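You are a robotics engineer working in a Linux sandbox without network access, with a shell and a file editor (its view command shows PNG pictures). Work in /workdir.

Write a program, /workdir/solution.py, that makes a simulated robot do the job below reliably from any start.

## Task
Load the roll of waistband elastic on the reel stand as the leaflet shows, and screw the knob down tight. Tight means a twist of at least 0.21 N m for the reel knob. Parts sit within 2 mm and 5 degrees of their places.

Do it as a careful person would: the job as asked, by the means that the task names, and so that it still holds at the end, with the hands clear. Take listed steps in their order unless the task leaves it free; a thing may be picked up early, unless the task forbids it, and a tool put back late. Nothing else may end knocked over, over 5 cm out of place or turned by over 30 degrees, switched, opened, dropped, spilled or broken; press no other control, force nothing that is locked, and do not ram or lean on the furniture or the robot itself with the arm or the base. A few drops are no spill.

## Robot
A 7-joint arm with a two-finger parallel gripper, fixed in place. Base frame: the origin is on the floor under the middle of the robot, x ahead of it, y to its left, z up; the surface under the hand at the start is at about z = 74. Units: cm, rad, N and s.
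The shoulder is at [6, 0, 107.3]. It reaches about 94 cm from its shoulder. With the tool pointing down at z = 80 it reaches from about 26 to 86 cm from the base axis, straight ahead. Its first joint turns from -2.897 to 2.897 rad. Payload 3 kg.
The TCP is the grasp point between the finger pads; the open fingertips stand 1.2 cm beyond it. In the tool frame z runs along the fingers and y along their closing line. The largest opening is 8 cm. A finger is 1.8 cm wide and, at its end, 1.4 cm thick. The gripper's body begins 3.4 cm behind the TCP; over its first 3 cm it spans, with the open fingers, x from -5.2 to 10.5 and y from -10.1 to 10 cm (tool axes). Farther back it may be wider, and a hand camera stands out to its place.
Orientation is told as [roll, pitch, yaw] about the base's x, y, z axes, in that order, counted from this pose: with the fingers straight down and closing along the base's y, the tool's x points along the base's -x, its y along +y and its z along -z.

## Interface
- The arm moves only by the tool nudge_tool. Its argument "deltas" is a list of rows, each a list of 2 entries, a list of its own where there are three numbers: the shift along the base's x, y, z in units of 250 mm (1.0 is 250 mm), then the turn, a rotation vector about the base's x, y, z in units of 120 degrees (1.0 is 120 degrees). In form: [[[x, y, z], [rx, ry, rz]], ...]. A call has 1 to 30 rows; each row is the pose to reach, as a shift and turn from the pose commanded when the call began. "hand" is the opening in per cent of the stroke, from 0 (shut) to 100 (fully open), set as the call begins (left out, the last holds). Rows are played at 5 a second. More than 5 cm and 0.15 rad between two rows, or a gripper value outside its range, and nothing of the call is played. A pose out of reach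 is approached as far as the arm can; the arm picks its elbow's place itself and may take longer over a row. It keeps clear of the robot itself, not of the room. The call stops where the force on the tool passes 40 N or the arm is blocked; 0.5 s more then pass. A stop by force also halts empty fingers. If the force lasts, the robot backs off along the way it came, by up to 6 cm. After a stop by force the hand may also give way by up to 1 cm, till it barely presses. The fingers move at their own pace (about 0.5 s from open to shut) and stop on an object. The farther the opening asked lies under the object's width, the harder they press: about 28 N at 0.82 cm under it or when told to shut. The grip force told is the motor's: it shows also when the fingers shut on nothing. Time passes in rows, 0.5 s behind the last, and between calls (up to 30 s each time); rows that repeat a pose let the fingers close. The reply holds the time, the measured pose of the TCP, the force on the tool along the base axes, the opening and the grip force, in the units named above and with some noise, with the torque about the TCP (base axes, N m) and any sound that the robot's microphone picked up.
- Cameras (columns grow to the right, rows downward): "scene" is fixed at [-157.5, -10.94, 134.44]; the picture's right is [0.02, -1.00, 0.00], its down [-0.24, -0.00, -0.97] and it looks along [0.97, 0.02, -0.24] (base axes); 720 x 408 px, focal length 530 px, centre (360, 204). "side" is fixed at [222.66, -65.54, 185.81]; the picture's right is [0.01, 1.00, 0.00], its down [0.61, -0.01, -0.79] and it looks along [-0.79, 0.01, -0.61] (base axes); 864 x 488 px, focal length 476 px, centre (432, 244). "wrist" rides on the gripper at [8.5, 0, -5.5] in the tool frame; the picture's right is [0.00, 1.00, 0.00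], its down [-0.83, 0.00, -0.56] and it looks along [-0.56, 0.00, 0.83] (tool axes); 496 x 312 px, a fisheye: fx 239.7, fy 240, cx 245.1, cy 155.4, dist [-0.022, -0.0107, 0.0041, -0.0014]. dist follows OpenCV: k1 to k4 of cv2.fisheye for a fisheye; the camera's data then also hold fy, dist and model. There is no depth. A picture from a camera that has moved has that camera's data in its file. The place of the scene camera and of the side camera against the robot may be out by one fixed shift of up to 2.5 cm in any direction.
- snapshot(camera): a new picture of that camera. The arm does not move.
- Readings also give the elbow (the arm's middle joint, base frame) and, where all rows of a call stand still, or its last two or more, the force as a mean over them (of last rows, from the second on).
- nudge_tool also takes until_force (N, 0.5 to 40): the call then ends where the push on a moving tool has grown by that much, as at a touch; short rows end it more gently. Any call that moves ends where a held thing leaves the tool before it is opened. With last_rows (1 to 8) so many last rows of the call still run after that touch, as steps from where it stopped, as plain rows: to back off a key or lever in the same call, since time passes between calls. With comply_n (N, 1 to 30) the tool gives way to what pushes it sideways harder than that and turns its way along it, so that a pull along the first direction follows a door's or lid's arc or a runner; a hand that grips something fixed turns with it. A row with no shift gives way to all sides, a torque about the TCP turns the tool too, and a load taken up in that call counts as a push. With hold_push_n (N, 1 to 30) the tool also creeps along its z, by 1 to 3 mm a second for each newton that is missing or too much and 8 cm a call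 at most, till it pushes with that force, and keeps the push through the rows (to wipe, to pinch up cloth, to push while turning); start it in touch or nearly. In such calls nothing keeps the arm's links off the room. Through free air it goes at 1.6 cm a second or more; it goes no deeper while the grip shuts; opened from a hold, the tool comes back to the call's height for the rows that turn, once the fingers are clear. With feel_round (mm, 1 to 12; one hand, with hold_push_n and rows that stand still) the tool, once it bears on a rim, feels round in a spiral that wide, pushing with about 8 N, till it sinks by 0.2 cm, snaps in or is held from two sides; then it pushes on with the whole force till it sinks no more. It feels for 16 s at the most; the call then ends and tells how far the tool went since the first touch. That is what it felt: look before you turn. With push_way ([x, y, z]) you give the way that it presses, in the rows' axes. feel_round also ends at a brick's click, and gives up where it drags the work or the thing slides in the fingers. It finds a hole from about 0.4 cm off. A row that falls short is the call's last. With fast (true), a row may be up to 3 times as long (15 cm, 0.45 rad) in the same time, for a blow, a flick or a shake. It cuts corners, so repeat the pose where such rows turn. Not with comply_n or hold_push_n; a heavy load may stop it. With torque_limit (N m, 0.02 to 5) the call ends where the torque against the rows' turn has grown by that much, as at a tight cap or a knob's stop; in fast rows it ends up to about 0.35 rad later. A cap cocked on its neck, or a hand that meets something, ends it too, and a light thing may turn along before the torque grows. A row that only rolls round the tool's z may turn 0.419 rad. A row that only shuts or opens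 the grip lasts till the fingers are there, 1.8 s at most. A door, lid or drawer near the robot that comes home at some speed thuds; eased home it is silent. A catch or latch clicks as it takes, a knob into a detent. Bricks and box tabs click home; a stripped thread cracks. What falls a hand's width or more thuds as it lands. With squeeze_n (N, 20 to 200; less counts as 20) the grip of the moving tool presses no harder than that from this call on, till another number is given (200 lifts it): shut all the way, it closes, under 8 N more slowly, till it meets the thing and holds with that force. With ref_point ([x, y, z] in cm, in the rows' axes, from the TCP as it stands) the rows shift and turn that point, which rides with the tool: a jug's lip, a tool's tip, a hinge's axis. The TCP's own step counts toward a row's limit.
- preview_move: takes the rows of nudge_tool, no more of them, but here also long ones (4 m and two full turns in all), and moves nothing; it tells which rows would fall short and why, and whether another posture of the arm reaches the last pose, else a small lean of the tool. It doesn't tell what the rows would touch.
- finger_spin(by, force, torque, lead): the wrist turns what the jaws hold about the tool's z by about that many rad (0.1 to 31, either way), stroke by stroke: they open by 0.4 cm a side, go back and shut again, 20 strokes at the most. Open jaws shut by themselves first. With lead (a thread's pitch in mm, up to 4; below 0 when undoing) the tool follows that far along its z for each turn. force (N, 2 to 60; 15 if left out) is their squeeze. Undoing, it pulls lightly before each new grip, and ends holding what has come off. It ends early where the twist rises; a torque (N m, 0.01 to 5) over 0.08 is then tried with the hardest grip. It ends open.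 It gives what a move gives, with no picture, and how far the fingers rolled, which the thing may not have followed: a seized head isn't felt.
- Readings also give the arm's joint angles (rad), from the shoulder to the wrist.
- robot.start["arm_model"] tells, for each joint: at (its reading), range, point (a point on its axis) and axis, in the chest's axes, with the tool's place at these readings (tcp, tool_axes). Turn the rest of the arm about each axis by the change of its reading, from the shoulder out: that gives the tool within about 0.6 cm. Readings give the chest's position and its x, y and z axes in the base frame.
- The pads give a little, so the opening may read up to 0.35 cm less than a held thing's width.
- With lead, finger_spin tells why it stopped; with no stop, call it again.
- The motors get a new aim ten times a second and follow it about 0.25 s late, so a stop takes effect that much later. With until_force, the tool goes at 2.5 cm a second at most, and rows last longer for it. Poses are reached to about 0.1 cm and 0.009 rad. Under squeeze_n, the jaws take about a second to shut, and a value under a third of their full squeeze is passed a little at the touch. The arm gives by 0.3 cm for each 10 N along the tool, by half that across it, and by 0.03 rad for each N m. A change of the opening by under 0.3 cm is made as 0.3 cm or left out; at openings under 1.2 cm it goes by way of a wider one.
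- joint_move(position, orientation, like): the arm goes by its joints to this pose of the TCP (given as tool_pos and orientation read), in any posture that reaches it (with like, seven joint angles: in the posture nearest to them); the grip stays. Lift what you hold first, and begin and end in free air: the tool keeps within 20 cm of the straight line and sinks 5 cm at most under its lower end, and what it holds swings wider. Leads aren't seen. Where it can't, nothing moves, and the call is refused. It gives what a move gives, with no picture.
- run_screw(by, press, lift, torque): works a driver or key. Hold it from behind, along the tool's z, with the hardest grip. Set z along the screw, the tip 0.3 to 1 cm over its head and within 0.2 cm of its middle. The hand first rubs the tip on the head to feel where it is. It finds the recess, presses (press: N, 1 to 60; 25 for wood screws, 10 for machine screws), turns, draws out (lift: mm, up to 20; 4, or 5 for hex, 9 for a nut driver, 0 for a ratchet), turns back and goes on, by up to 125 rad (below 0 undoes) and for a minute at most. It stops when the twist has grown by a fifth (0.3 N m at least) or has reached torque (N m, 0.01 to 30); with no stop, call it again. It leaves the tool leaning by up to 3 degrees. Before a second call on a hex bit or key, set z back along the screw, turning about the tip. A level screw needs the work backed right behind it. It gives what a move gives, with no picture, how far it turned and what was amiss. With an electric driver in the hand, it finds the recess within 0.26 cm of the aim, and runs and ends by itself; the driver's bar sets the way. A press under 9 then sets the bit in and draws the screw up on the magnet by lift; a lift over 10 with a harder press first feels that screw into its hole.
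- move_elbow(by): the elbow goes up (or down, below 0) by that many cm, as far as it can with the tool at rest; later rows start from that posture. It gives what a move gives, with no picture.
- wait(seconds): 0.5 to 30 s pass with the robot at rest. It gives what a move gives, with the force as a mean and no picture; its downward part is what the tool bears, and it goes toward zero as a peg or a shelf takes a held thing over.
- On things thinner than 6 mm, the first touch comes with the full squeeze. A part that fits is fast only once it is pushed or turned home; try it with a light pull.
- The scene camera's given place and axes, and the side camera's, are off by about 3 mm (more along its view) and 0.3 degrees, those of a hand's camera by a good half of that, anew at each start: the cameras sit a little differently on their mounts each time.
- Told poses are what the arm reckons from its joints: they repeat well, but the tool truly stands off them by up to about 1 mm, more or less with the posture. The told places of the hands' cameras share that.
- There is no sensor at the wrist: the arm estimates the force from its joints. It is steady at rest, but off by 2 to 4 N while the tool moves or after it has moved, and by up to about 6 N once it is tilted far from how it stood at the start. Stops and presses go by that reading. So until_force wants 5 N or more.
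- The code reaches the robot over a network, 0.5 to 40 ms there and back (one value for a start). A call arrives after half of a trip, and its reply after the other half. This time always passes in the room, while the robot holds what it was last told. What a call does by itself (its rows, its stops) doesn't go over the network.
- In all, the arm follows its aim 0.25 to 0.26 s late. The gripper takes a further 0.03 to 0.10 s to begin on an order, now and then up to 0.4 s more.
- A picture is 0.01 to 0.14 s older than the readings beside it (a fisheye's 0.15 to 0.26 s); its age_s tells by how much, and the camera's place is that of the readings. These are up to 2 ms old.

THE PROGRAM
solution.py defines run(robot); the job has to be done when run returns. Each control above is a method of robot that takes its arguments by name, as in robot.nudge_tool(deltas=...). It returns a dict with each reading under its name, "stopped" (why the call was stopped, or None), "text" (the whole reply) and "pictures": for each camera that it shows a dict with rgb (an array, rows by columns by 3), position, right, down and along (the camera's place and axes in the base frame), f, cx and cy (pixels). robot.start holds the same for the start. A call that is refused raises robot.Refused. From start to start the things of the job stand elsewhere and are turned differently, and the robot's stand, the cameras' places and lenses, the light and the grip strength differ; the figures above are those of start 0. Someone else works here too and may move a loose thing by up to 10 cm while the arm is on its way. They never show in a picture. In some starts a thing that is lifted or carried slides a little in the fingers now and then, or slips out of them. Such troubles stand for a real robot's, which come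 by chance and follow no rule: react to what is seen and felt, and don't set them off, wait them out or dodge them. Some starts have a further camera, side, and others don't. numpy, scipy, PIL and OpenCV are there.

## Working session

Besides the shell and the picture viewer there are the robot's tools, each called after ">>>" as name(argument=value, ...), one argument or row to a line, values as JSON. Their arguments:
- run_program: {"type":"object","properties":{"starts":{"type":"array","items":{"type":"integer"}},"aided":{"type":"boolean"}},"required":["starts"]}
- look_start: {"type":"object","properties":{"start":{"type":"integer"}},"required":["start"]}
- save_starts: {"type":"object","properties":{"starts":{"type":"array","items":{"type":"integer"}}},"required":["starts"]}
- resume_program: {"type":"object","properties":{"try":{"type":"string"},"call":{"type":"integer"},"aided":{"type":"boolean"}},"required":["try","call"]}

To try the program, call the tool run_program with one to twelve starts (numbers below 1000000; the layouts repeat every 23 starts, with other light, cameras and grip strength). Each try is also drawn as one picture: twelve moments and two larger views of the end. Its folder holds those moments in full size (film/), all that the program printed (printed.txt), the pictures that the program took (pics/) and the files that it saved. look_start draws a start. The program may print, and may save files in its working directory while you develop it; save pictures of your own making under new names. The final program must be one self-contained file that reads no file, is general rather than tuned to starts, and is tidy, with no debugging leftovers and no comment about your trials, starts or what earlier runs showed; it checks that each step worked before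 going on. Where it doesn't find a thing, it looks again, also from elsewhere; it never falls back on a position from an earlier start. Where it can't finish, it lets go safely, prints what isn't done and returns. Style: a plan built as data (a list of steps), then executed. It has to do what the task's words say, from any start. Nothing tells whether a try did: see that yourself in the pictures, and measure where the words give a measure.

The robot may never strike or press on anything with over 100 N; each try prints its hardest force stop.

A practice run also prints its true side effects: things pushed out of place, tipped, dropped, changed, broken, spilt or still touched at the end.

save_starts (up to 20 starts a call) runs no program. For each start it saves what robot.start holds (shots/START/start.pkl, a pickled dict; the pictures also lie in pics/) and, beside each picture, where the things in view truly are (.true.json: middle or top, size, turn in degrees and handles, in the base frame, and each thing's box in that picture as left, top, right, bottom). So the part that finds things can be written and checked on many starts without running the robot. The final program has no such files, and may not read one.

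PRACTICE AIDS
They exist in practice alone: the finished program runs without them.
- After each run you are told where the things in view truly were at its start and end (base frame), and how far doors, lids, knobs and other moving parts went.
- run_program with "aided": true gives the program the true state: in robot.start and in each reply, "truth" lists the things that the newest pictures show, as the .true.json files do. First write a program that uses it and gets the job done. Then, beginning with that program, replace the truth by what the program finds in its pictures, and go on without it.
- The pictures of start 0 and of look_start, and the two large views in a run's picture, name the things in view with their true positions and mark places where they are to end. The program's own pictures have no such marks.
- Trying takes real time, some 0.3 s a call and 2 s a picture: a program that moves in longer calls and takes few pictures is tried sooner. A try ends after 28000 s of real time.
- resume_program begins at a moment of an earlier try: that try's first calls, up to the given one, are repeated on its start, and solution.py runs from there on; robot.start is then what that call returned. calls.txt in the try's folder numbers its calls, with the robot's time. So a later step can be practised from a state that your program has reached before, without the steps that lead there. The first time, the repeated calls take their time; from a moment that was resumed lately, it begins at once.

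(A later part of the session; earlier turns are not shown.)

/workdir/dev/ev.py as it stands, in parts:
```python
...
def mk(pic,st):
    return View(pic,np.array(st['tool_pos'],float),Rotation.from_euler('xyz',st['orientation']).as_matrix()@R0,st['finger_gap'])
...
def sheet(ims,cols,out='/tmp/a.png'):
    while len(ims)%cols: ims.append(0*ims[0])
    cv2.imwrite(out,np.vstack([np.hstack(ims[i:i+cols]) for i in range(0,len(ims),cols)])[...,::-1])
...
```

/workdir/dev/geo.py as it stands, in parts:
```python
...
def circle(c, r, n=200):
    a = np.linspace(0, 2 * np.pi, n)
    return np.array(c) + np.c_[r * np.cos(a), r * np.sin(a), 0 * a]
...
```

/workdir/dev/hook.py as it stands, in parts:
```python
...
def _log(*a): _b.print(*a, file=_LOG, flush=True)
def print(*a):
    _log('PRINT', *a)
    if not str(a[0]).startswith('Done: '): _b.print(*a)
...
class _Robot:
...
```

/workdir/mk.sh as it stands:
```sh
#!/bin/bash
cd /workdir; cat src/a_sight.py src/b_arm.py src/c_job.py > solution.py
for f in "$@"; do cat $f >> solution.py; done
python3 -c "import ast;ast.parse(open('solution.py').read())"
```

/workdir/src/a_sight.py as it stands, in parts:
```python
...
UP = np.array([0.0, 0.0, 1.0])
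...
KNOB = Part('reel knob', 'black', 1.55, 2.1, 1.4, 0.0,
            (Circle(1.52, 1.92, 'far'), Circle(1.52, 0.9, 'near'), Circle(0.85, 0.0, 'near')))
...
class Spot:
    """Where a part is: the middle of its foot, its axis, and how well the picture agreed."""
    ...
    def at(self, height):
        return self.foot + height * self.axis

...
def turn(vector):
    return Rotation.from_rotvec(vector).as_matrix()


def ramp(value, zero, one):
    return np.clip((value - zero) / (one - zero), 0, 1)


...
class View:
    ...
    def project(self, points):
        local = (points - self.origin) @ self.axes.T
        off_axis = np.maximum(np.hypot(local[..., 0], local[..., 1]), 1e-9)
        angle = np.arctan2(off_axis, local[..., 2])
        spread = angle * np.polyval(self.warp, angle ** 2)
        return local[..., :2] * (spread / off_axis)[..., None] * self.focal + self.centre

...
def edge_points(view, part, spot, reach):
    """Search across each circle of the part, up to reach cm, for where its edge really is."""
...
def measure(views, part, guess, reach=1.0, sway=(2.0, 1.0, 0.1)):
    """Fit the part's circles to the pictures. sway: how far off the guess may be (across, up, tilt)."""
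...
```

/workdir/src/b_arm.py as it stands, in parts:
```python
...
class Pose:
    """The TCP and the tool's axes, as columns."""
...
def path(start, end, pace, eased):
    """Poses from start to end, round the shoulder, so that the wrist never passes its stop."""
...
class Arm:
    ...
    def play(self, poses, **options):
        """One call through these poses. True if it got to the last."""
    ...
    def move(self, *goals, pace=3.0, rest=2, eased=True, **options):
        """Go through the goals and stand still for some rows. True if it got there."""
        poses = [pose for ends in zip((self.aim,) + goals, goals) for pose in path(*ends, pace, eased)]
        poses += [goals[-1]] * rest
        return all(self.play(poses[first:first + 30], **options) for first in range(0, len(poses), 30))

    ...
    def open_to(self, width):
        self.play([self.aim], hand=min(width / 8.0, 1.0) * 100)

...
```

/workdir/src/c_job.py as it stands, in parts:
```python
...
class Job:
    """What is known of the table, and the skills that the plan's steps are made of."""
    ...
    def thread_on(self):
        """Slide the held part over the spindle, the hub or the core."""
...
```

```bash
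cd /workdir && grep -n "fit reel stand" runs/022_start1013/log.txt | awk '$0 ~ /q (0\.[7-9]|1\.)/' | cut -c1-150 | head; for d in runs/022_*; do echo -n "$d: "; awk '/line_up<start_knob/{p=1;next} /^[0-9]|^snap|PRINT/{p=0} p && /fit reel knob/ {for(i=1;i<=NF;i++) if($i=="q") printf "%s ", $(i+1)}' $d/log.txt; echo; done; ls dev; sed -n 1,40p dev/knobrun.py
```

```text
3:   fit reel stand sight 1 [24.73 69.93 73.83] tilt [0.5  1.14] q 0.95 moved [ 0.21  0.4  -0.17] 
31:   fit reel stand sight 1 [25.44 75.76 74.05] tilt [-0.13  0.32] q 0.92 moved [0.14 0.07 0.05] 
34:   fit reel stand sight 1 [25.47 75.79 74.08] tilt [-0.18 -0.15] q 1.00 moved [-0.04  0.06  0.08] 
53:   fit reel stand track_stand 1 [25.45 75.8  74.08] tilt [0. 0.] q 1.00 moved [-0.02  0.    0.  ] 
58:   fit reel stand track_stand 1 [25.44 75.78 74.08] tilt [ 0. -0.] q 1.00 moved [-0.01 -0.02 -0.  ] 
runs/022_start1006: 0.64 0.64 0.77 0.78 
runs/022_start1007: 0.88 0.88 0.91 0.91 0.94 0.93 
runs/022_start1008: 0.73 0.75 0.65 0.65 
runs/022_start1009: 0.86 0.86 0.81 0.81 0.84 0.83 
runs/022_start1010: 0.95 0.96 0.92 0.92 
runs/022_start1011: 0.78 0.77 0.76 0.76 0.75 0.74 
runs/022_start1012: 0.69 0.69 0.68 0.69 
runs/022_start1013: 0.24 0.24 0.28 0.31 0.35 0.27 0.39 0.39 
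runs/022_start1014: 0.79 0.80 0.78 0.77 
runs/022_start1015: 0.76 0.76 0.74 0.74 
runs/022_start1016: 0.80 0.80 0.83 0.83 
runs/022_start1017: 0.84 0.83 0.86 0.80 
base.py
bundle.py
c_job_v1.py
cams.pkl
colours.pkl
colours.py
det.py
ev.py
evalfit.py
exp_83.py
exp_knob.py
geo.py
hook.py
knobcmp.py
knobfit.py
knobrun.py
meas.py
nospin.py
sheet.py
sum.sh
import sys; sys.path.insert(0,'/workdir/dev')
from knobfit import *
import a_sight
ims=[]; lo,hi=(int(sys.argv[2]),int(sys.argv[3])) if len(sys.argv)>2 else (0,8)
S=list(snaps(sys.argv[1])); n=0
for i,(f,d,v,T) in enumerate(S):
    if 'knob_pose' in d['who'] and 'knob_pose' not in S[i-1][1]['who']:
        n+=1
        if not lo<n<=hi: continue
        G=S[i-1:i+2]; TT={}
        for g in S[:i+2]: TT.update(g[3])
        k=TT['reel knob']; c=np.array(k['centre'])+[.2,-.2,.2]; V=[g[2] for g in G]
        if c[2]<79:
            for v in V:
                for p in (STAND,LOWER,UPPER): v.hide_part(p,true(TT,p))
        s=knob_lying(V,c)
        print(n,f[-12:],k['tilt'],k['centre'],s and (s.at(1.05).round(2).tolist(),'tilt %.0f az %.0f q %.2f'%(np.degrees(np.arccos(s.axis[2])),np.degrees(np.arctan2(s.axis[1],s.axis[0])),s.quality)))
        ims+=[crop(v,c,s,'%d t%d'%(n,k['tilt'])) for v in V]
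sheet(ims,6)
```

```bash
cd /workdir && cat dev/base.py | head -60; cat dev/knobfit.py | head -50
```

```text
import numpy as np, pickle
from scipy.spatial.transform import Rotation as Rot
R0 = np.diag([-1., 1., -1.])
def pose_of(r):
    return np.array(r['tool_pos'], float), Rot.from_euler('xyz', r['orientation']).as_matrix() @ R0
def frame(yaw, lean=0.0, side=0.0):
    return (Rot.from_euler('z', yaw) * Rot.from_euler('y', -lean) * Rot.from_euler('x', side)).as_matrix() @ R0
class Arm:
    def __init__(s, robot):
        s.robot = robot; s.r = robot.start; s.n = 0; s.sync(); s.T = {}; s.upd(robot.start)
    def upd(s, r):
        for t in r.get('truth') or []: s.T[t['name']] = t
    def sync(s): s.p, s.R = pose_of(s.r)
    def rows(s, p, R, step=4.0, turn=0.12):
        d = np.array(p, float) - s.p
        w = Rot.from_matrix(R @ s.R.T).as_rotvec()
        n = int(max(1, np.ceil(np.linalg.norm(d) / step), np.ceil(np.linalg.norm(w) / turn)))
        return [(d * k / n, w * k / n) for k in range(1, n + 1)]
    def go(s, p, R=None, step=4.0, hold=0, **kw):
        R = s.R if R is None else R
        while True:
            rows = s.rows(p, R, step)
            last = len(rows) + hold <= 30
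            rows = rows + [rows[-1]] * hold if last else rows[:26]
            s.r = s.robot.nudge_tool(deltas=[[list(d / 25), list(w / np.radians(120))] for d, w in rows], **kw)
            s.p = s.p + rows[-1][0]; s.R = Rot.from_rotvec(rows[-1][1]).as_matrix() @ s.R
            if s.r['stopped'] or np.linalg.norm(s.p - s.r['tool_pos']) > 0.4 or 'hold_push_n' in kw: s.sync(); break
            if last: break
        s.show('go %s %s' % (np.round(p, 2), kw))
        return s.r
    def show(s, tag):
        s.upd(s.r)
        known = ('stopped', 'text', 'clock', 'tool_pos', 'orientation', 'force', 'torque', 'finger_gap', 'grasp_force', 'joint angles', 'elbow', "joints allow a turn about the tool's z of", 'chest position', 'chest axes', 'truth', 'pictures', 'mean force')
        print(tag, '->', s.r['tool_pos'], s.r['orientation'], 'F', s.r['force'], 'M', s.r['torque'], 'gap', s.r['finger_gap'], s.r['grasp_force'], 'stop', s.r['stopped'], 't', s.r['clock'], {k: v for k, v in s.r.items() if k not in known})
    def hand(s, cm, n=4, **kw):
        return s.go(s.p, hold=n - 1, hand=cm / 8 * 100, **kw)
    def snap(s, tag='', cam='wrist'):
        r = s.robot.snapshot(camera=cam); s.upd(r)
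        pickle.dump(dict(pic=r['pictures'][cam], truth=r.get('truth'), state={k: v for k, v in s.r.items() if k not in ('pictures',)}), open('snap_%03d_%s.pkl' % (s.n, tag), 'wb'))
        s.n += 1
        return r
    def tell(s, *names):
        for n in names: t = s.T[n]; print('   ', n, t['centre'], 'yaw', t['yaw'], 'tilt', t['tilt'], t['foot_top_z'])
import sys; sys.path.insert(0,'/workdir/dev')
from evalfit import *
def crop(v,c,s,text):
    p=v.project(c); dist=np.linalg.norm(v.origin-c); k=130/(3.2*240/dist); M=np.array([[k,0,130-k*p[0]],[0,k,130-k*p[1]]])
    im=255*(v.image/255)**0.7; im[v.clear==0]=im[v.clear==0]*.6+[0,60,0]
    b=dark_edges(v,c)
    im=cv2.warpAffine(im,M,(260,260),flags=cv2.INTER_CUBIC).clip(0,255).astype(np.uint8)
    f=lambda P:(P@M[:,:2].T+M[:,2]).round().astype(np.int32)
    if len(b): cv2.polylines(im,[cv2.convexHull(f(b))],True,(255,255,0),1)
    if s:
        for q in f(v.project(knob_points(s))): cv2.circle(im,tuple(q.tolist()),1,(255,0,255),-1)
    im=im[::-1,::-1].copy(); cv2.putText(im,text,(3,14),0,.5,(0,0,255),1); return im
if __name__=='__main__':
    ims=[]
    for pat,groups in (('015_start83',[(34,35,36),(35,36),(38,39,40),(40,41),(42,43,44)]),('016_start5',[(1,2,3),(10,11,12)])):
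        S={int(f[-7:-4]):(v,T) for f,d,v,T in snaps(pat)}
        for g in groups:
            k=S[g[0]][1]['reel knob']; c=np.array(k['centre'])+[.3,-.3,.2]
            t=time.time(); s=knob_lying([S[i][0] for i in g],c)
            print(pat,g,k['tilt'],k['centre'],s and (s.at(1.05).round(2),np.degrees(np.arccos(s.axis[2])).round(),round(s.quality,2)),round(time.time()-t,1))
            ims+=[crop(S[i][0],c,s,'%d t%d'%(i,k['tilt'])) for i in g]
    sheet(ims,7)
```

```bash
cd /workdir && sed -n 1,45p dev/evalfit.py; cat dev/sheet.py
```

```text
import sys; sys.path.insert(0,'/workdir/dev')
from ev import *
import dataclasses
def snaps(pat):
    for f in sorted(glob.glob(f'/workdir/runs/{pat}/snap_*.pkl')):
        d=pickle.load(open(f,'rb'))
        if not d.get('truth'): continue
        pic=dict(d['pic'])
        if d.get('err') is not None: pic['position']=pic['position']+d['err']@np.array([pic['right'],pic['down'],pic['along']])
        yield f,d,mk(pic,d['state']),{t['name']:t for t in d['truth']}
if __name__=='__main__':
    S=list(snaps('010_*'))
    bias={}
    for f,d,v,T in S:
        for p in (LOWER,UPPER):
            if p.name in T and not T[p.name]['tilt'] and np.linalg.norm(v.origin-true(T,p).foot)<22:
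                s=measure([v],p,true(T,p),0.4,(1,.5,.02))
                if s.quality>.9: bias.setdefault(f.split('/')[-2],[]).append(s.foot-true(T,p).foot)
    bias={k:np.mean(b,0) for k,b in bias.items()}; print(bias)
    def test(p,who):
        out={}
        rng=np.random.default_rng(0)
        for f,d,v,T in S:
            if p.name not in T or T[p.name]['tilt']>1 or not any(w in d['who'] for w in who): continue
            t=true(T,p); dist=np.linalg.norm(v.origin-t.foot)
            if 'survey' not in d['who'] and np.linalg.norm((d['state']['tool_pos']-t.foot)[:2])>(10 if p.name==ROLL.name else 3): continue
            if 'is_home' in d['who'] and p.name==CORE.name and T.get('elastic roll',{'centre':[0,0,0]})['centre'][2]>78: continue
            if 'line_up' in d['who'] and d['held']!=p.name: continue
            if 'is_home' in d['who'] and T.get('upper flange') and T['upper flange']['centre'][2]>79: continue
            g=Spot(t.foot+rng.normal(0,.2,3),UP)
            s=measure([v],p,g,1.0,(2,.5,.03) if dist>30 else (1,.5,.01) if p.name==KNOB.name or 'is_home' in d['who'] else (2,1,.1))
            k=[w for w in who if w in d['who']][0]
            out.setdefault(k,[]).append(np.r_[s.at(p.face)-t.at(p.face)-bias[f.split('/')[-2]],np.degrees(s.axis[:2]),s.quality])
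        for k,a in out.items():
            a=np.array(a); print('  %-10s n%2d'%(k,len(a)),'xy %.2f z %+.2f±%.2f tilt %.1f q %.2f min %.2f'%(np.sqrt((a[:,:2]**2).sum(1).mean()),a[:,2].mean(),a[:,2].std(),np.sqrt((a[:,3:5]**2).sum(1).mean()),a[:,5].mean(),a[:,5].min()))
    W=('survey','close_look','confirm','line_up','is_home')
    for p in (ROLL,CORE,KNOB): print(p.name); test(p,W)
import sys, pickle, glob, numpy as np
from PIL import Image
def load(f):
    if f.endswith('.pkl'): return Image.fromarray(pickle.load(open(f,'rb'))['pic']['rgb'])
    return Image.open(f).convert('RGB')
out, cols, scale, rot = sys.argv[1], int(sys.argv[2]), float(sys.argv[3]), int(sys.argv[4])
ims=[load(f) for f in sys.argv[5:]]
ims=[i.rotate(rot).resize((int(i.width*scale),int(i.height*scale)),Image.LANCZOS) for i in ims]
w,h=ims[0].size
W=Image.new('RGB',(w*cols,h*((len(ims)+cols-1)//cols)))
for i,m in enumerate(ims): W.paste(m,((i%cols)*w,(i//cols)*h))
W.save(out)
```

```bash
cd /workdir && cat dev/ev.py | head -40; cat > dev/heldknob.py <<'E'
import sys; sys.path.insert(0,'/workdir/dev')
from ev import *
import re
def load(f):
    d=pickle.load(open(f,'rb')); pic=dict(d['pic'])
    if d.get('err') is not None: pic['position']=pic['position']+d['err']@np.array([pic['right'],pic['down'],pic['along']])
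    return d,mk(pic,d['state'])
def pose(d):
    return np.array(d['state']['tool_pos']),Rotation.from_euler('xyz',d['state']['orientation']).as_matrix()@np.diag([-1.,1,-1])
if __name__=='__main__':
    ims=[]
    for f in sys.argv[1:]:
        d,v=load(f); p,R=pose(d); g=Spot(p-1.8*UP,UP)
        c=p; q=v.project(c); k=7; M=np.array([[k,0,230-k*q[0]],[0,k,200-k*q[1]]])*[.6,.6,1]; M[:,2]=[230-k*.6*q[0],200-k*.6*q[1]]
        im=255*(v.image/255)**0.6; im[v.clear==0]=im[v.clear==0]*.6+[0,60,0]
        im=cv2.warpAffine(im,M,(460,400),flags=cv2.INTER_CUBIC).clip(0,255).astype(np.uint8)
        F=lambda P:(P@M[:,:2].T+M[:,2]).round().astype(np.int32)
        s=measure([v],KNOB,g,.3,(0.03,.3,.003))
        for e in edge_points(v,KNOB,s,0):
            for px,w in zip(F(e[3]),e[5]): cv2.circle(im,tuple(px.tolist()),3,(255,int(255*w),0),1)
            for px in F(v.project(s.at(e[1])+e[2])): cv2.circle(im,tuple(px.tolist()),1,(0,255,255),-1)
        im=im[::-1,::-1].copy(); cv2.putText(im,'%s q%.2f'%(f[-22:],s.quality),(3,14),0,.5,(255,0,0),1); ims.append(im)
    sheet(ims,3)
E
f() { grep -B1 -m1 -A0 "fit reel knob <genexpr>" runs/022_start$1/log.txt | head -1 | awk -v s=$1 '{printf "runs/022_start%s/snap_%03d.pkl ", s, $2}'; }
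python3 dev/heldknob.py runs/022_start1013/snap_043.pkl runs/022_start1013/snap_053.pkl runs/022_start1013/snap_064.pkl $(f 1006) $(f 1012) $(f 1010)
```

```text
import sys, glob, json, pickle, time; sys.path.insert(0,'/workdir/src')
from a_sight import *
R0=np.diag([-1.,1.,-1.])
def mk(pic,st):
    return View(pic,np.array(st['tool_pos'],float),Rotation.from_euler('xyz',st['orientation']).as_matrix()@R0,st['finger_gap'])
def load(f):
    d=pickle.load(open(f,'rb')); return mk(d['pic'],d['state']),{t['name']:t for t in d['truth'] or []}
def shot(s):
    d=pickle.load(open(f'/workdir/shots/{s}/start.pkl','rb')); g=glob.glob(f'/workdir/shots/{s}/pics/*wrist*.true.json')
    return mk(d['pictures']['wrist'],d),{t['name']:t for t in json.load(open(g[0]))['things']}
def true(T,p):
    t=T[p.name]; z=np.mean(t['foot_top_z'])-p.height/2 if not t['tilt'] else t['centre'][2]-p.height/2
    return Spot(np.array([*t['centre'][:2],z]),UP)
def draw(v,items,scale=2,mask=True):
    im=v.image.copy()
    if mask: im[v.clear==0]=im[v.clear==0]*0.6+[0,60,0]
    im=cv2.resize(im.clip(0,255).astype(np.uint8),None,fx=scale,fy=scale,interpolation=cv2.INTER_CUBIC)
    for p,s in items:
        for view,h,arms,pix,ac,w,span in edge_points(v,p,s,0):
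            for q in v.project(s.at(h)+arms): cv2.circle(im,tuple(((q+.5)*scale-.5).round().astype(int)),1,(255,0,255),-1)
    return im
def sheet(ims,cols,out='/tmp/a.png'):
    while len(ims)%cols: ims.append(0*ims[0])
    cv2.imwrite(out,np.vstack([np.hstack(ims[i:i+cols]) for i in range(0,len(ims),cols)])[...,::-1])
def zoom(v,p,s,reach=0.0,size=600,pad=12):
    E=edge_points(v,p,s,reach); P=np.vstack([v.project(s.at(c.height)+c.radius*s.spokes(24)) for c in p.circles])
    c=(P.min(0)+P.max(0))/2; half=(P.max(0)-P.min(0)).max()/2+pad; k=size/(2*half)
    M=np.array([[k,0,size/2-k*c[0]],[0,k,size/2-k*c[1]]])
    im=v.image.copy(); im[v.clear==0]=im[v.clear==0]*0.7+[0,40,0]
    im=cv2.warpAffine(im,M,(size,size),flags=cv2.INTER_CUBIC).clip(0,255).astype(np.uint8)
    f=lambda q: tuple((M@[*q,1]).round().astype(int))
    for view,h,arms,pix,ac,w,span in E:
        for q,e,ww in zip(v.project(s.at(h)+arms),pix,w):
            cv2.circle(im,f(q),1,(255,0,255),-1)
            if ww>0: cv2.circle(im,f(e),2,(0,255,0) if ww>.6 else (255,128,0),1)
    return im
```

View /tmp/a.png

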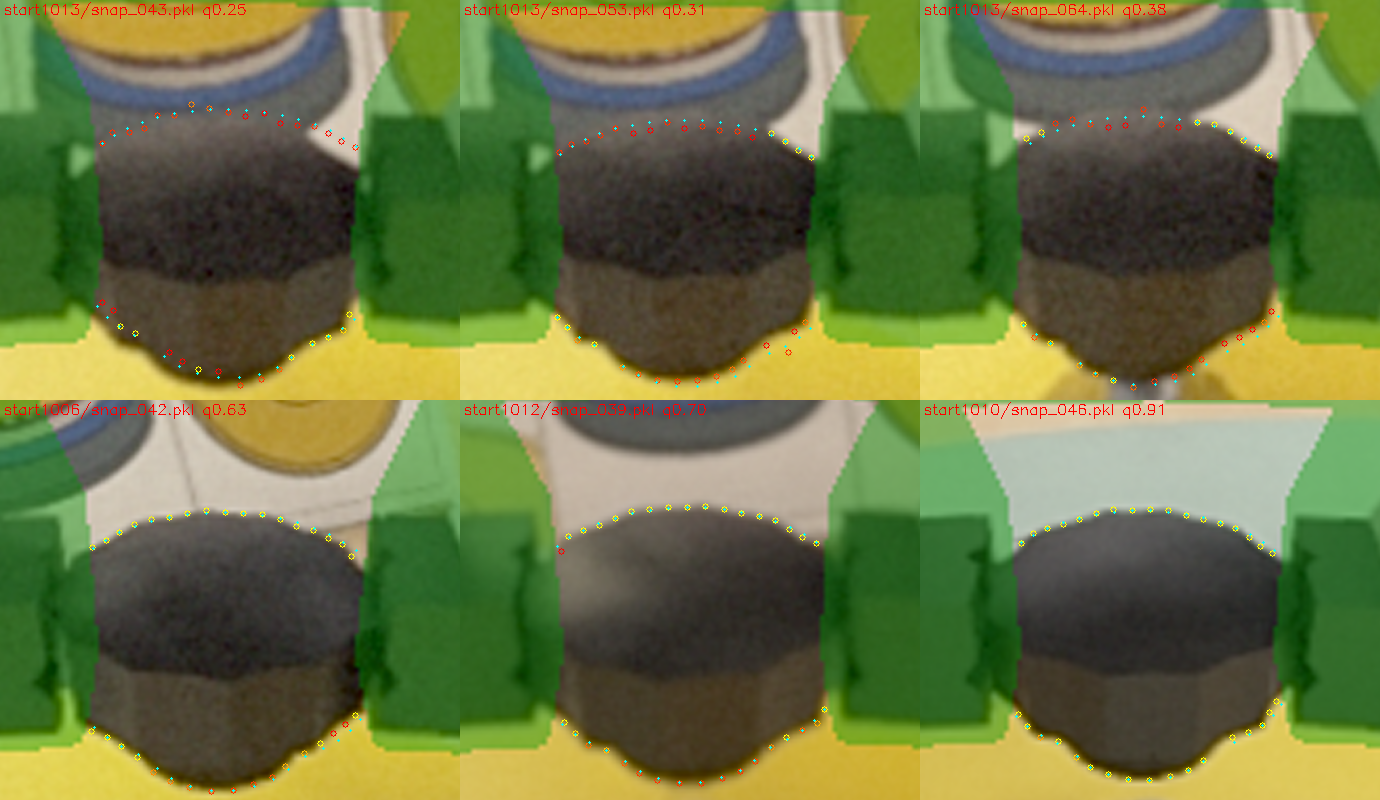

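```bash
cd /workdir && cat > dev/rollrel.py <<'E'
import glob,re,numpy as np,sys
V=lambda s:np.array([float(x) for x in re.findall(r'-?\d+\.?\d*',s)])
for f in sorted(sum([glob.glob(f'runs/{p}/log.txt') for p in sys.argv[1:]],[])):
    t=open(f).read()
    if 'Done: put the roll' not in t or 'Done: put the core' not in t: continue
    a=t.split('Done: put the core')[1]; b,c=a.split('Done: put the roll')[:2]
    st=re.findall(r'fit lower flange track_stand 1 (\[.*?\])',b); s2=re.findall(r'fit lower flange track_stand 1 (\[.*?\])',c)
    op=re.findall(r'open_to<let_go<mount 1 \{.*?\} (\[.*?\]) (\[.*?\]) F (\[.*?\]).*?gap (\S+)(.*)',b)
    lo=re.findall(r'creep<lower<thread_on.*?\} (\[.*?\]) .*gap \S+ (.*)',b)
    if not(st and s2 and op): continue
    s,s2,p=V(st[-1]),V(s2[0]),V(op[-1][0]); d=(s-p)[:2]; u=d/np.linalg.norm(d); m=(s2-s)[:2]
    print(f[5:-8],'r %.2f h %.2f'%(np.linalg.norm(d),p[2]-s[2]+3),'moved along %.2f across %.2f'%(m@u,np.cross(u,m)),op[-1][1],'gap',op[-1][3],'40N' if '40 N (' in op[-1][4] else '', 'touch at h %.2f'%(V(lo[-1][0])[2]-s[2]+3) if 'STOP' in lo[-1][1] else '')
E
python3 dev/rollrel.py '017*' '022*' '01[2-5]*' 2>/dev/null
```

```text
015_start70 r 4.08 h 6.59 moved along 0.05 across 0.09 [0.263, 0.028, -0.319] gap 3.76  touch at h 8.17
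015_start73 r 4.20 h 7.19 moved along -0.01 across -0.02 [0.271, 0.009, -2.082] gap 3.67  
015_start75 r 4.27 h 7.15 moved along -0.03 across 0.03 [0.265, 0.005, -0.342] gap 3.78  
015_start78 r 4.04 h 7.27 moved along 0.02 across -0.03 [0.217, 0.011, -0.285] gap 3.74  
015_start79 r 4.05 h 7.11 moved along 0.03 across 0.13 [0.192, 0.005, -0.227] gap 3.6  
015_start83 r 3.90 h 7.20 moved along -0.04 across -0.03 [0.086, 0.007, -2.176] gap 3.54  
015_start88 r 4.04 h 7.29 moved along -0.00 across 0.02 [0.007, 0.002, -2.024] gap 3.43  
015_start90 r 4.06 h 7.34 moved along -0.00 across -0.01 [-0.005, 0.004, -2.026] gap 3.51  
017_start1000 r 4.14 h 7.21 moved along -0.03 across -0.05 [0.278, 0.052, -2.117] gap 3.76  
017_start1001 r 4.11 h 7.02 moved along -0.02 across 0.05 [0.056, 0.011, -2.058] gap 3.52  touch at h 8.35
017_start1002 r 4.26 h 7.24 moved along 0.01 across 0.01 [0.271, -0.084, -1.925] gap 3.6  
017_start1003 r 4.11 h 7.21 moved along 0.00 across 0.09 [0.159, 0.0, -2.175] gap 3.53  
017_start1004 r 4.13 h 7.14 moved along -0.05 across -0.07 [0.185, 0.002, -2.126] gap 3.63  
017_start1005 r 4.13 h 7.36 moved along -0.09 across -0.02 [0.007, 0.0, -1.906] gap 3.42  
022_start1006 r 3.98 h 7.34 moved along 0.02 across 0.08 [0.021, 0.016, -2.051] gap 3.39  touch at h 8.25
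022_start1007 r 4.06 h 7.22 moved along 0.01 across 0.01 [0.07, 0.011, -2.105] gap 3.59  
022_start1008 r 3.85 h 7.38 moved along 0.08 across -0.04 [0.024, -0.003, -2.083] gap 3.48  touch at h 8.24
022_start1009 r 4.17 h 7.23 moved along 0.15 across 0.08 [-0.002, 0.005, -1.986] gap 3.56 40N 
022_start1010 r 4.20 h 7.00 moved along 0.10 across 0.09 [0.009, -0.009, -0.705] gap 3.42  touch at h 8.31
022_start1011 r 4.08 h 7.39 moved along 0.15 across 0.06 [0.007, -0.006, -1.92] gap 3.5  
022_start1012 r 4.15 h 7.35 moved along -0.02 across 0.02 [0.012, -0.014, -0.267] gap 3.46  
022_start1013 r 3.90 h 6.99 moved along 0.16 across -0.05 [0.208, -0.071, 0.03] gap 3.56  touch at h 8.38
022_start1014 r 4.29 h 7.17 moved along -0.01 across 0.01 [0.166, 0.005, -1.979] gap 3.7  
022_start1015 r 4.06 h 7.53 moved along 0.10 across 0.06 [-0.068, 0.004, -1.99] gap 3.43 40N touch at h 7.50
022_start1016 r 4.08 h 7.20 moved along -0.02 across 0.01 [0.269, 0.002, -2.082] gap 3.77  
022_start1017 r 3.88 h 7.36 moved along 0.14 across -0.04 [-0.002, 0.007, -1.974] gap 3.34  
```

```bash
cd /workdir && for f in runs/01[2-7]*/log.txt runs/022*/log.txt; do awk -v f=$(basename $(dirname $f)) '/Done: measure the stand/{p="lower"} /Done: put the lower/{p="core"} /Done: put the core/{p="roll"} /Done: put the roll/{p="upper"} /Done: put the upper/{p="knob"} /creep<lower<thread_on/{z=$0; sub(/.*force.: 7} /,"",z); sub(/ \[.*/,"",z); t0=$1} /feel_for_hole<thread_on/{s=$0; sub(/.*feel_round.: 4} /,"",s); q=s; sub(/ \[.*/,"",q); w=s; sub(/.*first touch.: /,"",w); sub(/\].*/,"]",w); k=(s~/sank/)?"sank":(s~/40 N/)?"40N":"-"; print f,p,z,"->",q,w,k,$1-t0"s"}' $f; done; grep -h "TRUE" runs/015_start88/log.txt | head -3; for d in runs/022*; do echo -n "$d "; awk '/Done: put the lower/{p=1} /Done: put the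 core/{p=0} p && /fit lower flange track_stand/{a=$0} p && /fit reel core is_home/{b=$0} END{sub(/.*moved/,"",b); print "core off", b}' $d/log.txt; done
```

```text
015_start70 roll [23.21, 65.72, 82.09] -> [23.04, 66.0, 80.47] [-0.21, 0.09, -0.11] - 18.1s
017_start1001 roll [58.89, -26.64, 82.32] -> [58.8, -26.76, 80.87] [-0.11, -0.17, -0.08] - 17.9s
022_start1006 roll [57.84, -27.82, 82.21] -> [57.63, -27.98, 80.91] [-0.17, -0.16, -1.26] sank 5.7s
022_start1008 roll [54.75, -23.77, 82.24] -> [54.74, -23.69, 80.98] [-0.01, 0.01, -0.04] 40N 7.2s
022_start1010 core [59.51, -26.24, 81.77] -> [59.72, -26.27, 79.47] [0.2, -0.07, -0.02] sank 6.9s
022_start1010 roll [57.07, -29.35, 82.32] -> [56.98, -29.48, 80.97] [-0.02, -0.05, -0.14] - 17.8s
022_start1013 roll [25.96, 72.08, 82.55] -> [26.51, 71.78, 82.42] [0.55, -0.31, -0.1] - 17.1s
022_start1013 roll [25.59, 71.77, 82.46] -> [25.88, 71.91, 80.7] [0.22, 0.12, -1.74] sank 6.2s
      TRUE reel stand [58.3, -25.6, 78.4] tilt 0 yaw -91.0 [74.0, 82.8] 
      TRUE lower flange [50.4, -5.6, 76.1] tilt 0 yaw 17.0 [74.8, 77.4] 
      TRUE reel core [53.5, -41.0, 76.0] tilt 0 yaw -90.0 [74.8, 77.3] 
runs/022_start1006 core off  [-0.08  0.04  0.09] 
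runs/022_start1007 core off  [-0.14  0.05  0.09] 
runs/022_start1008 core off  [-0.06  0.01  0.08] 
runs/022_start1009 core off  [-0.05  0.14  0.1 ] 
runs/022_start1010 core off  [0.1  0.03 0.07] 
runs/022_start1011 core off  [-0.1 -0.   0.1] 
runs/022_start1012 core off  [-0.   -0.09  0.14] 
runs/022_start1013 core off  [-0.04 -0.08  0.09] 
runs/022_start1014 core off  [-0.06  0.05  0.07] 
runs/022_start1015 core off  [-0.04  0.05  0.13] 
runs/022_start1016 core off  [-0.09  0.06  0.08] 
runs/022_start1017 core off  [-0.13  0.03  0.06] 
```

```bash
cd /workdir && grep -n " 9[3-6]\.[0-9] s" runs/022_start1015/calls.txt; tail -2 runs/022_start1015/log.txt | cut -c1-200; cat > dev/exp_roll.py <<'E'

def run(robot):
    r = _Robot(robot); job = Job(r); arm = job.arm
    home = arm.pose; rng = np.random.default_rng(1)
    for mode in ({}, {'squeeze_n': 100}):
        n = 0
        for k in range(24):
            if k or mode:
                a = rng.uniform(-.25, .25); c = home.point + 3.95 * home.axes[:, 1] * np.sign((np.array([66.1, -51.35, 0]) - home.point * [1, 1, 0]) @ home.axes[:, 1])
                R = turn(a * UP)
                arm.move(Pose(c + R @ (home.point - c) + np.r_[rng.normal(0, .06, 2), 0], R @ home.axes), rest=1)
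            arm.play([arm.aim] * 3, hand=0, **mode)
            n += bool(arm.reading['stopped'])
            _log('grip', arm.reading['grasp_force'], arm.gap)
            arm.open_to(4.5)
        _b.print(mode, 'stops', n)
E
./mk.sh dev/hook.py dev/exp_roll.py
```

```text
63:63 94.1 s nudge_tool
64:64 94.2 s snapshot
65:65 95.5 s nudge_tool
PRINT Done: take the hand clear and check the reel.
camera error [-0.13  0.18  0.01]
```

>>> resume_program(
  try="022_start1015",
  call=64,
)

```text
start 1015: the program ran to its end; ended at 262 s after 143 calls; force stops 0; side effects: none; picture: runs/023_start1015/film.png
truly, at the start (base frame, cm): reel stand middle [58.6, -23.5, 78.4], turned -97.0 degrees; lower flange middle [52.5, 3.9, 76.1], turned -94.0 degrees; reel core middle [54.8, -38.4, 76.0], turned 67.0 degrees; elastic roll middle [66.1, -51.3, 76.0], turned -72.0 degrees; upper flange middle [70.5, -4.5, 75.8], turned -90.0 degrees; reel knob middle [53.0, -46.8, 75.8], turned -93.0 degrees; flange board middle [62.5, -4.5, 74.4], turned -90.0 degrees
truly, at the end (base frame, cm): reel stand middle [58.6, -23.5, 78.4], turned -97.0 degrees; lower flange middle [58.6, -23.5, 78.3], turned -125.0 degrees; reel core middle [58.6, -23.4, 78.5], turned 81.0 degrees; elastic roll middle [65.9, -51.5, 76.0], turned -73.0 degrees; upper flange middle [70.5, -4.5, 75.8], turned -90.0 degrees; reel knob middle [53.1, -46.9, 75.8], turned -93.0 degrees; elastic board middle [60.6, -44.2, 74.4], turned -93.0 degrees; leaflet middle [87.7, -36.5, 87.3], turned -88.0 degrees; back shell middle [46.0, -69.0, 60.2], turned -90.0 degrees; panel jig middle [46.0, -69.0, 59.0], turned -90.0 degrees; pulley board middle [82.0, -71.5, 58.6], turned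 -90.0 degrees; overlock cone middle [44.5, -46.5, 40.3], turned -90.0 degrees; overlock cone middle [44.5, -55.5, 40.3], turned -90.0 degrees; flange board middle [62.5, -4.5, 74.4], turned -90.0 degrees; cone board middle [49.0, -54.0, 36.3], turned -90.0 degrees
{} stops 0
{'squeeze_n': 100} stops 0
```

```bash
cd /workdir; grep -v "^grip" runs/023_start1015/log.txt | cut -c1-170 | sed -n '1,6p;72,80p'; grep "^grip" runs/023_start1015/log.txt | tr '\n' ' '
```

```text
95.5 <module><_run_code<_run_module_as_main 3 {'hand': 0} [63.11, -48.84, 77.41] [-0.003, 0.002, -2.278] F [0.8, 0.0, 0.9] Mz 0.18 gap 2.99  
96.5 open_to<<module><_run_code 1 {'hand': 56.25} [63.12, -48.85, 77.41] [-0.003, 0.002, -2.278] F [0.5, 0.2, 1.0] Mz 0.18 gap 4.49  
97.4 <module><_run_code<_run_module_as_main 2 {} [63.12, -48.84, 77.41] [-0.003, 0.002, -2.278] F [0.5, 0.2, 0.9] Mz 0.18 gap 4.49  
98.7 <module><_run_code<_run_module_as_main 3 {'hand': 0} [63.12, -48.84, 77.4] [-0.003, 0.002, -2.27] F [1.6, -0.2, 1.7] Mz 0.14 gap 2.99  
99.7 open_to<<module><_run_code 1 {'hand': 56.25} [63.12, -48.83, 77.41] [-0.003, 0.004, -2.27] F [1.7, 0.1, 1.6] Mz 0.15 gap 4.49  
101.0 <module><_run_code<_run_module_as_main 4 {} [62.66, -49.57, 77.47] [0.002, 0.005, -2.052] F [0.9, 1.4, 3.1] Mz -0.08 gap 4.49  
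180.9 <module><_run_code<_run_module_as_main 4 {} [63.63, -48.35, 77.43] [0.0, -0.002, -2.45] F [0.0, -1.7, 1.4] Mz 0.0 gap 4.52  
182.2 <module><_run_code<_run_module_as_main 3 {'hand': 0, 'squeeze_n': 100} [63.63, -48.36, 77.44] [0.0, 0.0, -2.449] F [0.4, -2.2, 1.6] Mz 0.03 gap 3.06  
183.2 open_to<<module><_run_code 1 {'hand': 56.25} [63.63, -48.36, 77.44] [0.0, -0.002, -2.449] F [0.0, -2.0, 1.7] Mz 0.01 gap 4.45  
184.3 <module><_run_code<_run_module_as_main 3 {} [63.19, -48.68, 77.42] [0.0, 0.0, -2.318] F [0.0, -1.4, 1.0] Mz 0.04 gap 4.45  
185.7 <module><_run_code<_run_module_as_main 3 {'hand': 0, 'squeeze_n': 100} [63.19, -48.68, 77.41] [0.0, 0.0, -2.318] F [0.2, -1.7, 1.2] Mz 0.06 gap 3.03  
186.6 open_to<<module><_run_code 1 {'hand': 56.25} [63.19, -48.68, 77.42] [0.0, 0.0, -2.318] F [-0.2, -1.6, 1.2] Mz 0.05 gap 4.52  
187.8 <module><_run_code<_run_module_as_main 3 {} [62.84, -49.22, 77.42] [0.0, -0.002, -2.19] F [0.2, 0.1, 1.6] Mz 0.05 gap 4.52  
189.3 <module><_run_code<_run_module_as_main 3 {'hand': 0, 'squeeze_n': 100} [62.83, -49.22, 77.42] [-0.002, -0.002, -2.19] F [0.0, 0.8, 1.5] Mz 0.06 gap 3.06  
190.2 open_to<<module><_run_code 1 {'hand': 56.25} [62.84, -49.22, 77.42] [-0.002, -0.002, -2.192] F [0.1, 0.6, 1.6] Mz 0.05 gap 4.45  
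grip 32.8 2.99 grip 33.0 2.99 grip 33.1 3.06 grip 33.0 3.06 grip 32.7 3.06 grip 33.2 3.03 grip 33.1 3.03 grip 33.2 3.06 grip 32.9 3.09 grip 33.0 3.06 grip 33.6 3.06 grip 33.6 3.09 grip 32.9 2.99 grip 33.3 2.99 grip 32.9 3.06 grip 33.2 3.06 grip 33.3 2.99 grip 33.0 3.06 grip 33.3 3.06 grip 32.9 3.06 grip 33.0 3.06 grip 33.5 3.06 grip 33.1 3.06 grip 33.3 3.03 grip 32.7 3.06 grip 33.3 3.03 grip 33.4 3.06 grip 32.6 3.06 grip 33.2 3.09 grip 32.7 3.06 grip 32.9 3.03 grip 33.3 3.03 grip 33.6 3.06 grip 33.0 3.03 grip 33.1 3.03 grip 32.8 2.99 grip 33.2 3.03 grip 33.5 3.06 grip 33.2 3.06 grip 32.6 3.06 grip 32.7 2.99 grip 33.3 3.09 grip 32.8 3.06 grip 32.5 3.06 grip 33.2 3.06 grip 32.9 3.03 grip 33.0 2.99 grip 32.7 2.99 
```

```bash
cd /workdir && cat > /tmp/t.py <<'E'
import sys; sys.path.insert(0,'/workdir/dev')
from heldknob import *
rows={}
for f in sorted(glob.glob('/workdir/runs/01[2-7]*/snap_*.pkl')+glob.glob('/workdir/runs/022*/snap_*.pkl')):
    d=pickle.load(open(f,'rb'))
    if d.get('held')!='reel knob' or 'line_up' not in d['who']: continue
    d,v=load(f); p,R=pose(d); g=Spot(p-1.8*UP,UP)
    smooth=cv2.GaussianBlur(v.image,(0,0),0.8); light=smooth.max(axis=2); light/=max(np.percentile(light[v.clear>0],85),1)
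    v.colours['dark']=ramp(light,0.75,0.35)
    out=[]
    for part in (KNOB,replace(KNOB,colour='dark')):
        s=max((measure([v],part,g,r,(0.03,.3,.003)) for r in (.3,1.)),key=lambda s:s.quality)
        out+=[s.quality,(s.foot-g.foot)[2]]
    # wrong guesses: tilted knob
    for a in (.2,-.2,.4,-.4):
        ax=turn(a*R[:,1])@UP; gg=Spot(p-1.8*ax,ax)
        out.append(max(measure([v],replace(KNOB,colour='dark'),gg,r,(0.03,.3,.003)).quality for r in (.3,1.)))
    print(f[14:-4],np.round(out,2))
E
python3 /tmp/t.py | awk 'NR%2==1 || /1013/'
```

```text
015_start70/snap_038 [ 0.86 -0.05  0.96 -0.05  0.48  0.6   0.25  0.4 ]
015_start70/snap_040 [ 0.86 -0.03  0.91 -0.03  0.51  0.6   0.2   0.43]
015_start73/snap_046 [ 0.73 -0.04  0.95 -0.04  0.43  0.58  0.2   0.38]
015_start75/snap_043 [ 0.78 -0.    0.9   0.    0.35  0.62  0.22  0.32]
015_start78/snap_040 [ 0.85 -0.09  0.97 -0.09  0.37  0.68  0.19  0.36]
015_start79/snap_039 [0.66 0.03 0.78 0.03 0.35 0.46 0.2  0.29]
015_start88/snap_040 [0.82 0.01 0.86 0.01 0.49 0.68 0.23 0.45]
015_start90/snap_041 [0.91 0.01 0.98 0.01 0.44 0.58 0.21 0.36]
017_start1000/snap_042 [ 0.83 -0.03  0.99 -0.03  0.51  0.6   0.27  0.47]
017_start1001/snap_039 [ 0.84 -0.13  0.92 -0.13  0.39  0.46  0.22  0.36]
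017_start1001/snap_041 [ 0.9  -0.12  0.89 -0.12  0.41  0.53  0.21  0.32]
017_start1002/snap_044 [ 0.48 -0.05  0.67 -0.06  0.23  0.59  0.3   0.47]
017_start1003/snap_040 [0.8  0.03 0.95 0.04 0.55 0.75 0.23 0.49]
017_start1004/snap_040 [ 0.65 -0.07  0.93 -0.07  0.46  0.47  0.21  0.49]
017_start1005/snap_038 [0.63 0.01 0.75 0.01 0.44 0.39 0.25 0.39]
022_start1006/snap_042 [0.63 0.04 0.85 0.04 0.43 0.5  0.23 0.38]
022_start1007/snap_039 [ 0.88 -0.04  0.97 -0.04  0.48  0.66  0.24  0.41]
022_start1007/snap_041 [ 0.92 -0.03  0.92 -0.03  0.52  0.61  0.25  0.41]
022_start1008/snap_040 [ 0.61 -0.02  0.73 -0.03  0.31  0.67  0.19  0.53]
022_start1009/snap_040 [0.83 0.01 0.91 0.01 0.43 0.52 0.26 0.36]
022_start1010/snap_046 [0.91 0.08 0.93 0.08 0.5  0.45 0.22 0.39]
022_start1011/snap_047 [0.78 0.1  0.98 0.1  0.48 0.5  0.23 0.38]
022_start1011/snap_049 [0.75 0.1  0.89 0.1  0.44 0.51 0.25 0.37]
022_start1012/snap_040 [0.71 0.13 0.91 0.13 0.38 0.58 0.22 0.33]
022_start1013/snap_043 [ 0.28  0.12  0.59 -0.05  0.34  0.33  0.23  0.33]
022_start1013/snap_053 [ 0.31 -0.02  0.58  0.05  0.43  0.34  0.23  0.33]
022_start1013/snap_063 [ 0.37 -0.01  0.6   0.02  0.42  0.32  0.23  0.41]
022_start1013/snap_064 [0.38 0.02 0.67 0.06 0.33 0.34 0.18 0.33]
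022_start1014/snap_042 [ 0.79 -0.04  0.92 -0.03  0.46  0.54  0.3   0.47]
022_start1015/snap_046 [0.71 0.03 0.85 0.03 0.38 0.59 0.24 0.41]
022_start1016/snap_045 [ 0.78 -0.02  0.91 -0.02  0.42  0.59  0.23  0.33]
022_start1017/snap_041 [0.81 0.08 0.85 0.08 0.44 0.64 0.24 0.44]
```

```bash
cd /workdir && for f in runs/01[0-5]*/log.txt; do awk -v f=$(basename $(dirname $f)) '/in hand/{n=$2" "$3; s=$0; sub(/.*in hand/,"",s); t=$0; sub(/.*tilt /,"",t); sub(/ yaw.*/,"",t); if(n!=l){printf "\n%s %s:", f, n; l=n} printf " %s t%s", s, t}' $f; done | grep -E "knob|core" | cut -c1-200
```

```text
010_start46 reel core:  [-0.05 -0.07  0.9 ] t1  [-0.   -0.07  0.93] t0  [-0.01 -0.06  0.88] t0  [-0.08 -0.06  0.94] t0  [-0.09 -0.1   0.91] t0  [-0.11  0.02  0.91] t0  [-0.02 -0.02  0.83] t4  [ 0.02 -
010_start46 reel knob:  [-0.06 -0.04  0.82] t0  [-0.04 -0.08  0.77] t0  [-0.14 -0.11  0.83] t0
010_start48 reel core:  [-0.06 -3.84  5.26] t0  [ 0.07 -0.01  0.84] t1  [0.04 0.02 0.87] t0  [0.05 0.02 0.91] t0  [ 0.14 -0.01  0.86] t5  [ 0.09 -0.02  0.93] t1  [ 0.05 -0.04  0.91] t0
010_start48 reel knob:  [ 0.02 -0.05  0.65] t0  [-0.04 -0.02  0.64] t0  [-0.05  0.02  0.71] t0
010_start59 reel core:  [-0.04 -0.03  0.83] t0  [-0.03 -0.05  0.9 ] t0  [-0.01 -0.15  0.83] t0
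010_start61 reel core:  [ 0.01 -0.04  1.02] t0  [ 0.06 -0.04  1.03] t0  [-0.03  0.    0.98] t0
010_start61 reel knob:  [0.12 0.   0.66] t0  [ 0.13 -0.01  0.67] t0  [ 0.11 -0.04  0.75] t0
011_start5 reel core:  [-0.84 -3.74  5.24] t0  [-0.12 -0.02  0.88] t1  [-0.19 -0.06  0.92] t1  [-0.19 -0.02  0.89] t1
011_start5 reel knob:  [-0.15 -0.02  0.91] t0  [-0.15 -0.01  0.86] t0  [-0.15 -0.01  0.83] t0
011_start59 reel core:  [ 0.03 -0.06  0.83] t0  [-0.05 -0.08  0.85] t0  [-0.03 -0.13  0.85] t0
011_start59 reel knob:  [-0.15  0.01  0.63] t1  [-0.14  0.01  0.65] t1  [-0.15  0.    0.7 ] t0  [-0.11  0.    0.76] t0  [-0.1   0.    0.64] t0  [-0.05 -0.11  0.66] t1  [-0.11 -0.05  0.68] t1  [-0.1  -
015_start70 reel core:  [0.03 0.04 0.8 ] t0  [0.04 0.03 0.8 ] t0  [ 0.04 -0.02  0.8 ] t0
015_start70 reel knob:  [ 0.09 -0.06  0.74] t0  [0.02 0.03 0.7 ] t0  [-0.   -0.04  0.66] t0  [0.09 0.02 0.68] t0
015_start73 reel core:  [-0.09  0.11  1.32] t0  [-0.04  0.05  1.28] t0  [-0.06  0.03  1.34] t0
015_start73 reel knob:  [0.02 0.11 0.77] t0  [0.04 0.12 0.88] t0  [-0.03  0.08  0.91] t0
015_start75 reel core:  [-0.    0.03  0.9 ] t1  [0.07 0.07 0.91] t0  [0.04 0.08 0.87] t0
015_start75 reel knob:  [0.17 0.06 0.61] t0  [0.12 0.07 0.7 ] t0  [0.08 0.03 0.68] t0
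015_start78 reel core:  [ 0.   -0.03  0.97] t1  [-0.03  0.04  0.9 ] t0  [-0.02 -0.01  0.9 ] t0
015_start78 reel knob:  [-0.05 -0.01  0.81] t1  [ 0.   -0.01  0.82] t0  [-0.04 -0.04  0.84] t0
015_start79 reel core:  [-0.03  0.06  1.54] t0  [-0.09  0.08  1.58] t0  [-0.17  0.11  1.53] t0
015_start79 reel knob:  [-0.1   0.07  0.74] t0  [-0.09  0.1   0.74] t0  [-0.09  0.08  0.78] t0
015_start83 reel core:  [-0.09 -0.03  0.97] t1  [-0.12 -0.05  0.9 ] t0  [-0.06 -0.09  0.93] t0
015_start83 reel knob:  [-8.24  3.43  5.34] t180
015_start88 reel core:  [-0.02 -0.02  0.89] t1  [-0.   -0.02  0.99] t0  [-0.02 -0.01  0.96] t0
015_start88 reel knob:  [ 0.01 -0.04  0.73] t0  [ 0.05 -0.    0.64] t0  [ 0.07 -0.    0.69] t0
015_start90 reel core:  [-0.02 -0.01  0.96] t0  [-0.06  0.04  0.97] t0  [-0.03 -0.01  0.97] t0
015_start90 reel knob:  [0.04 0.01 0.76] t0  [ 0.01 -0.01  0.74] t0  [-0.04  0.01  0.79] t0
```

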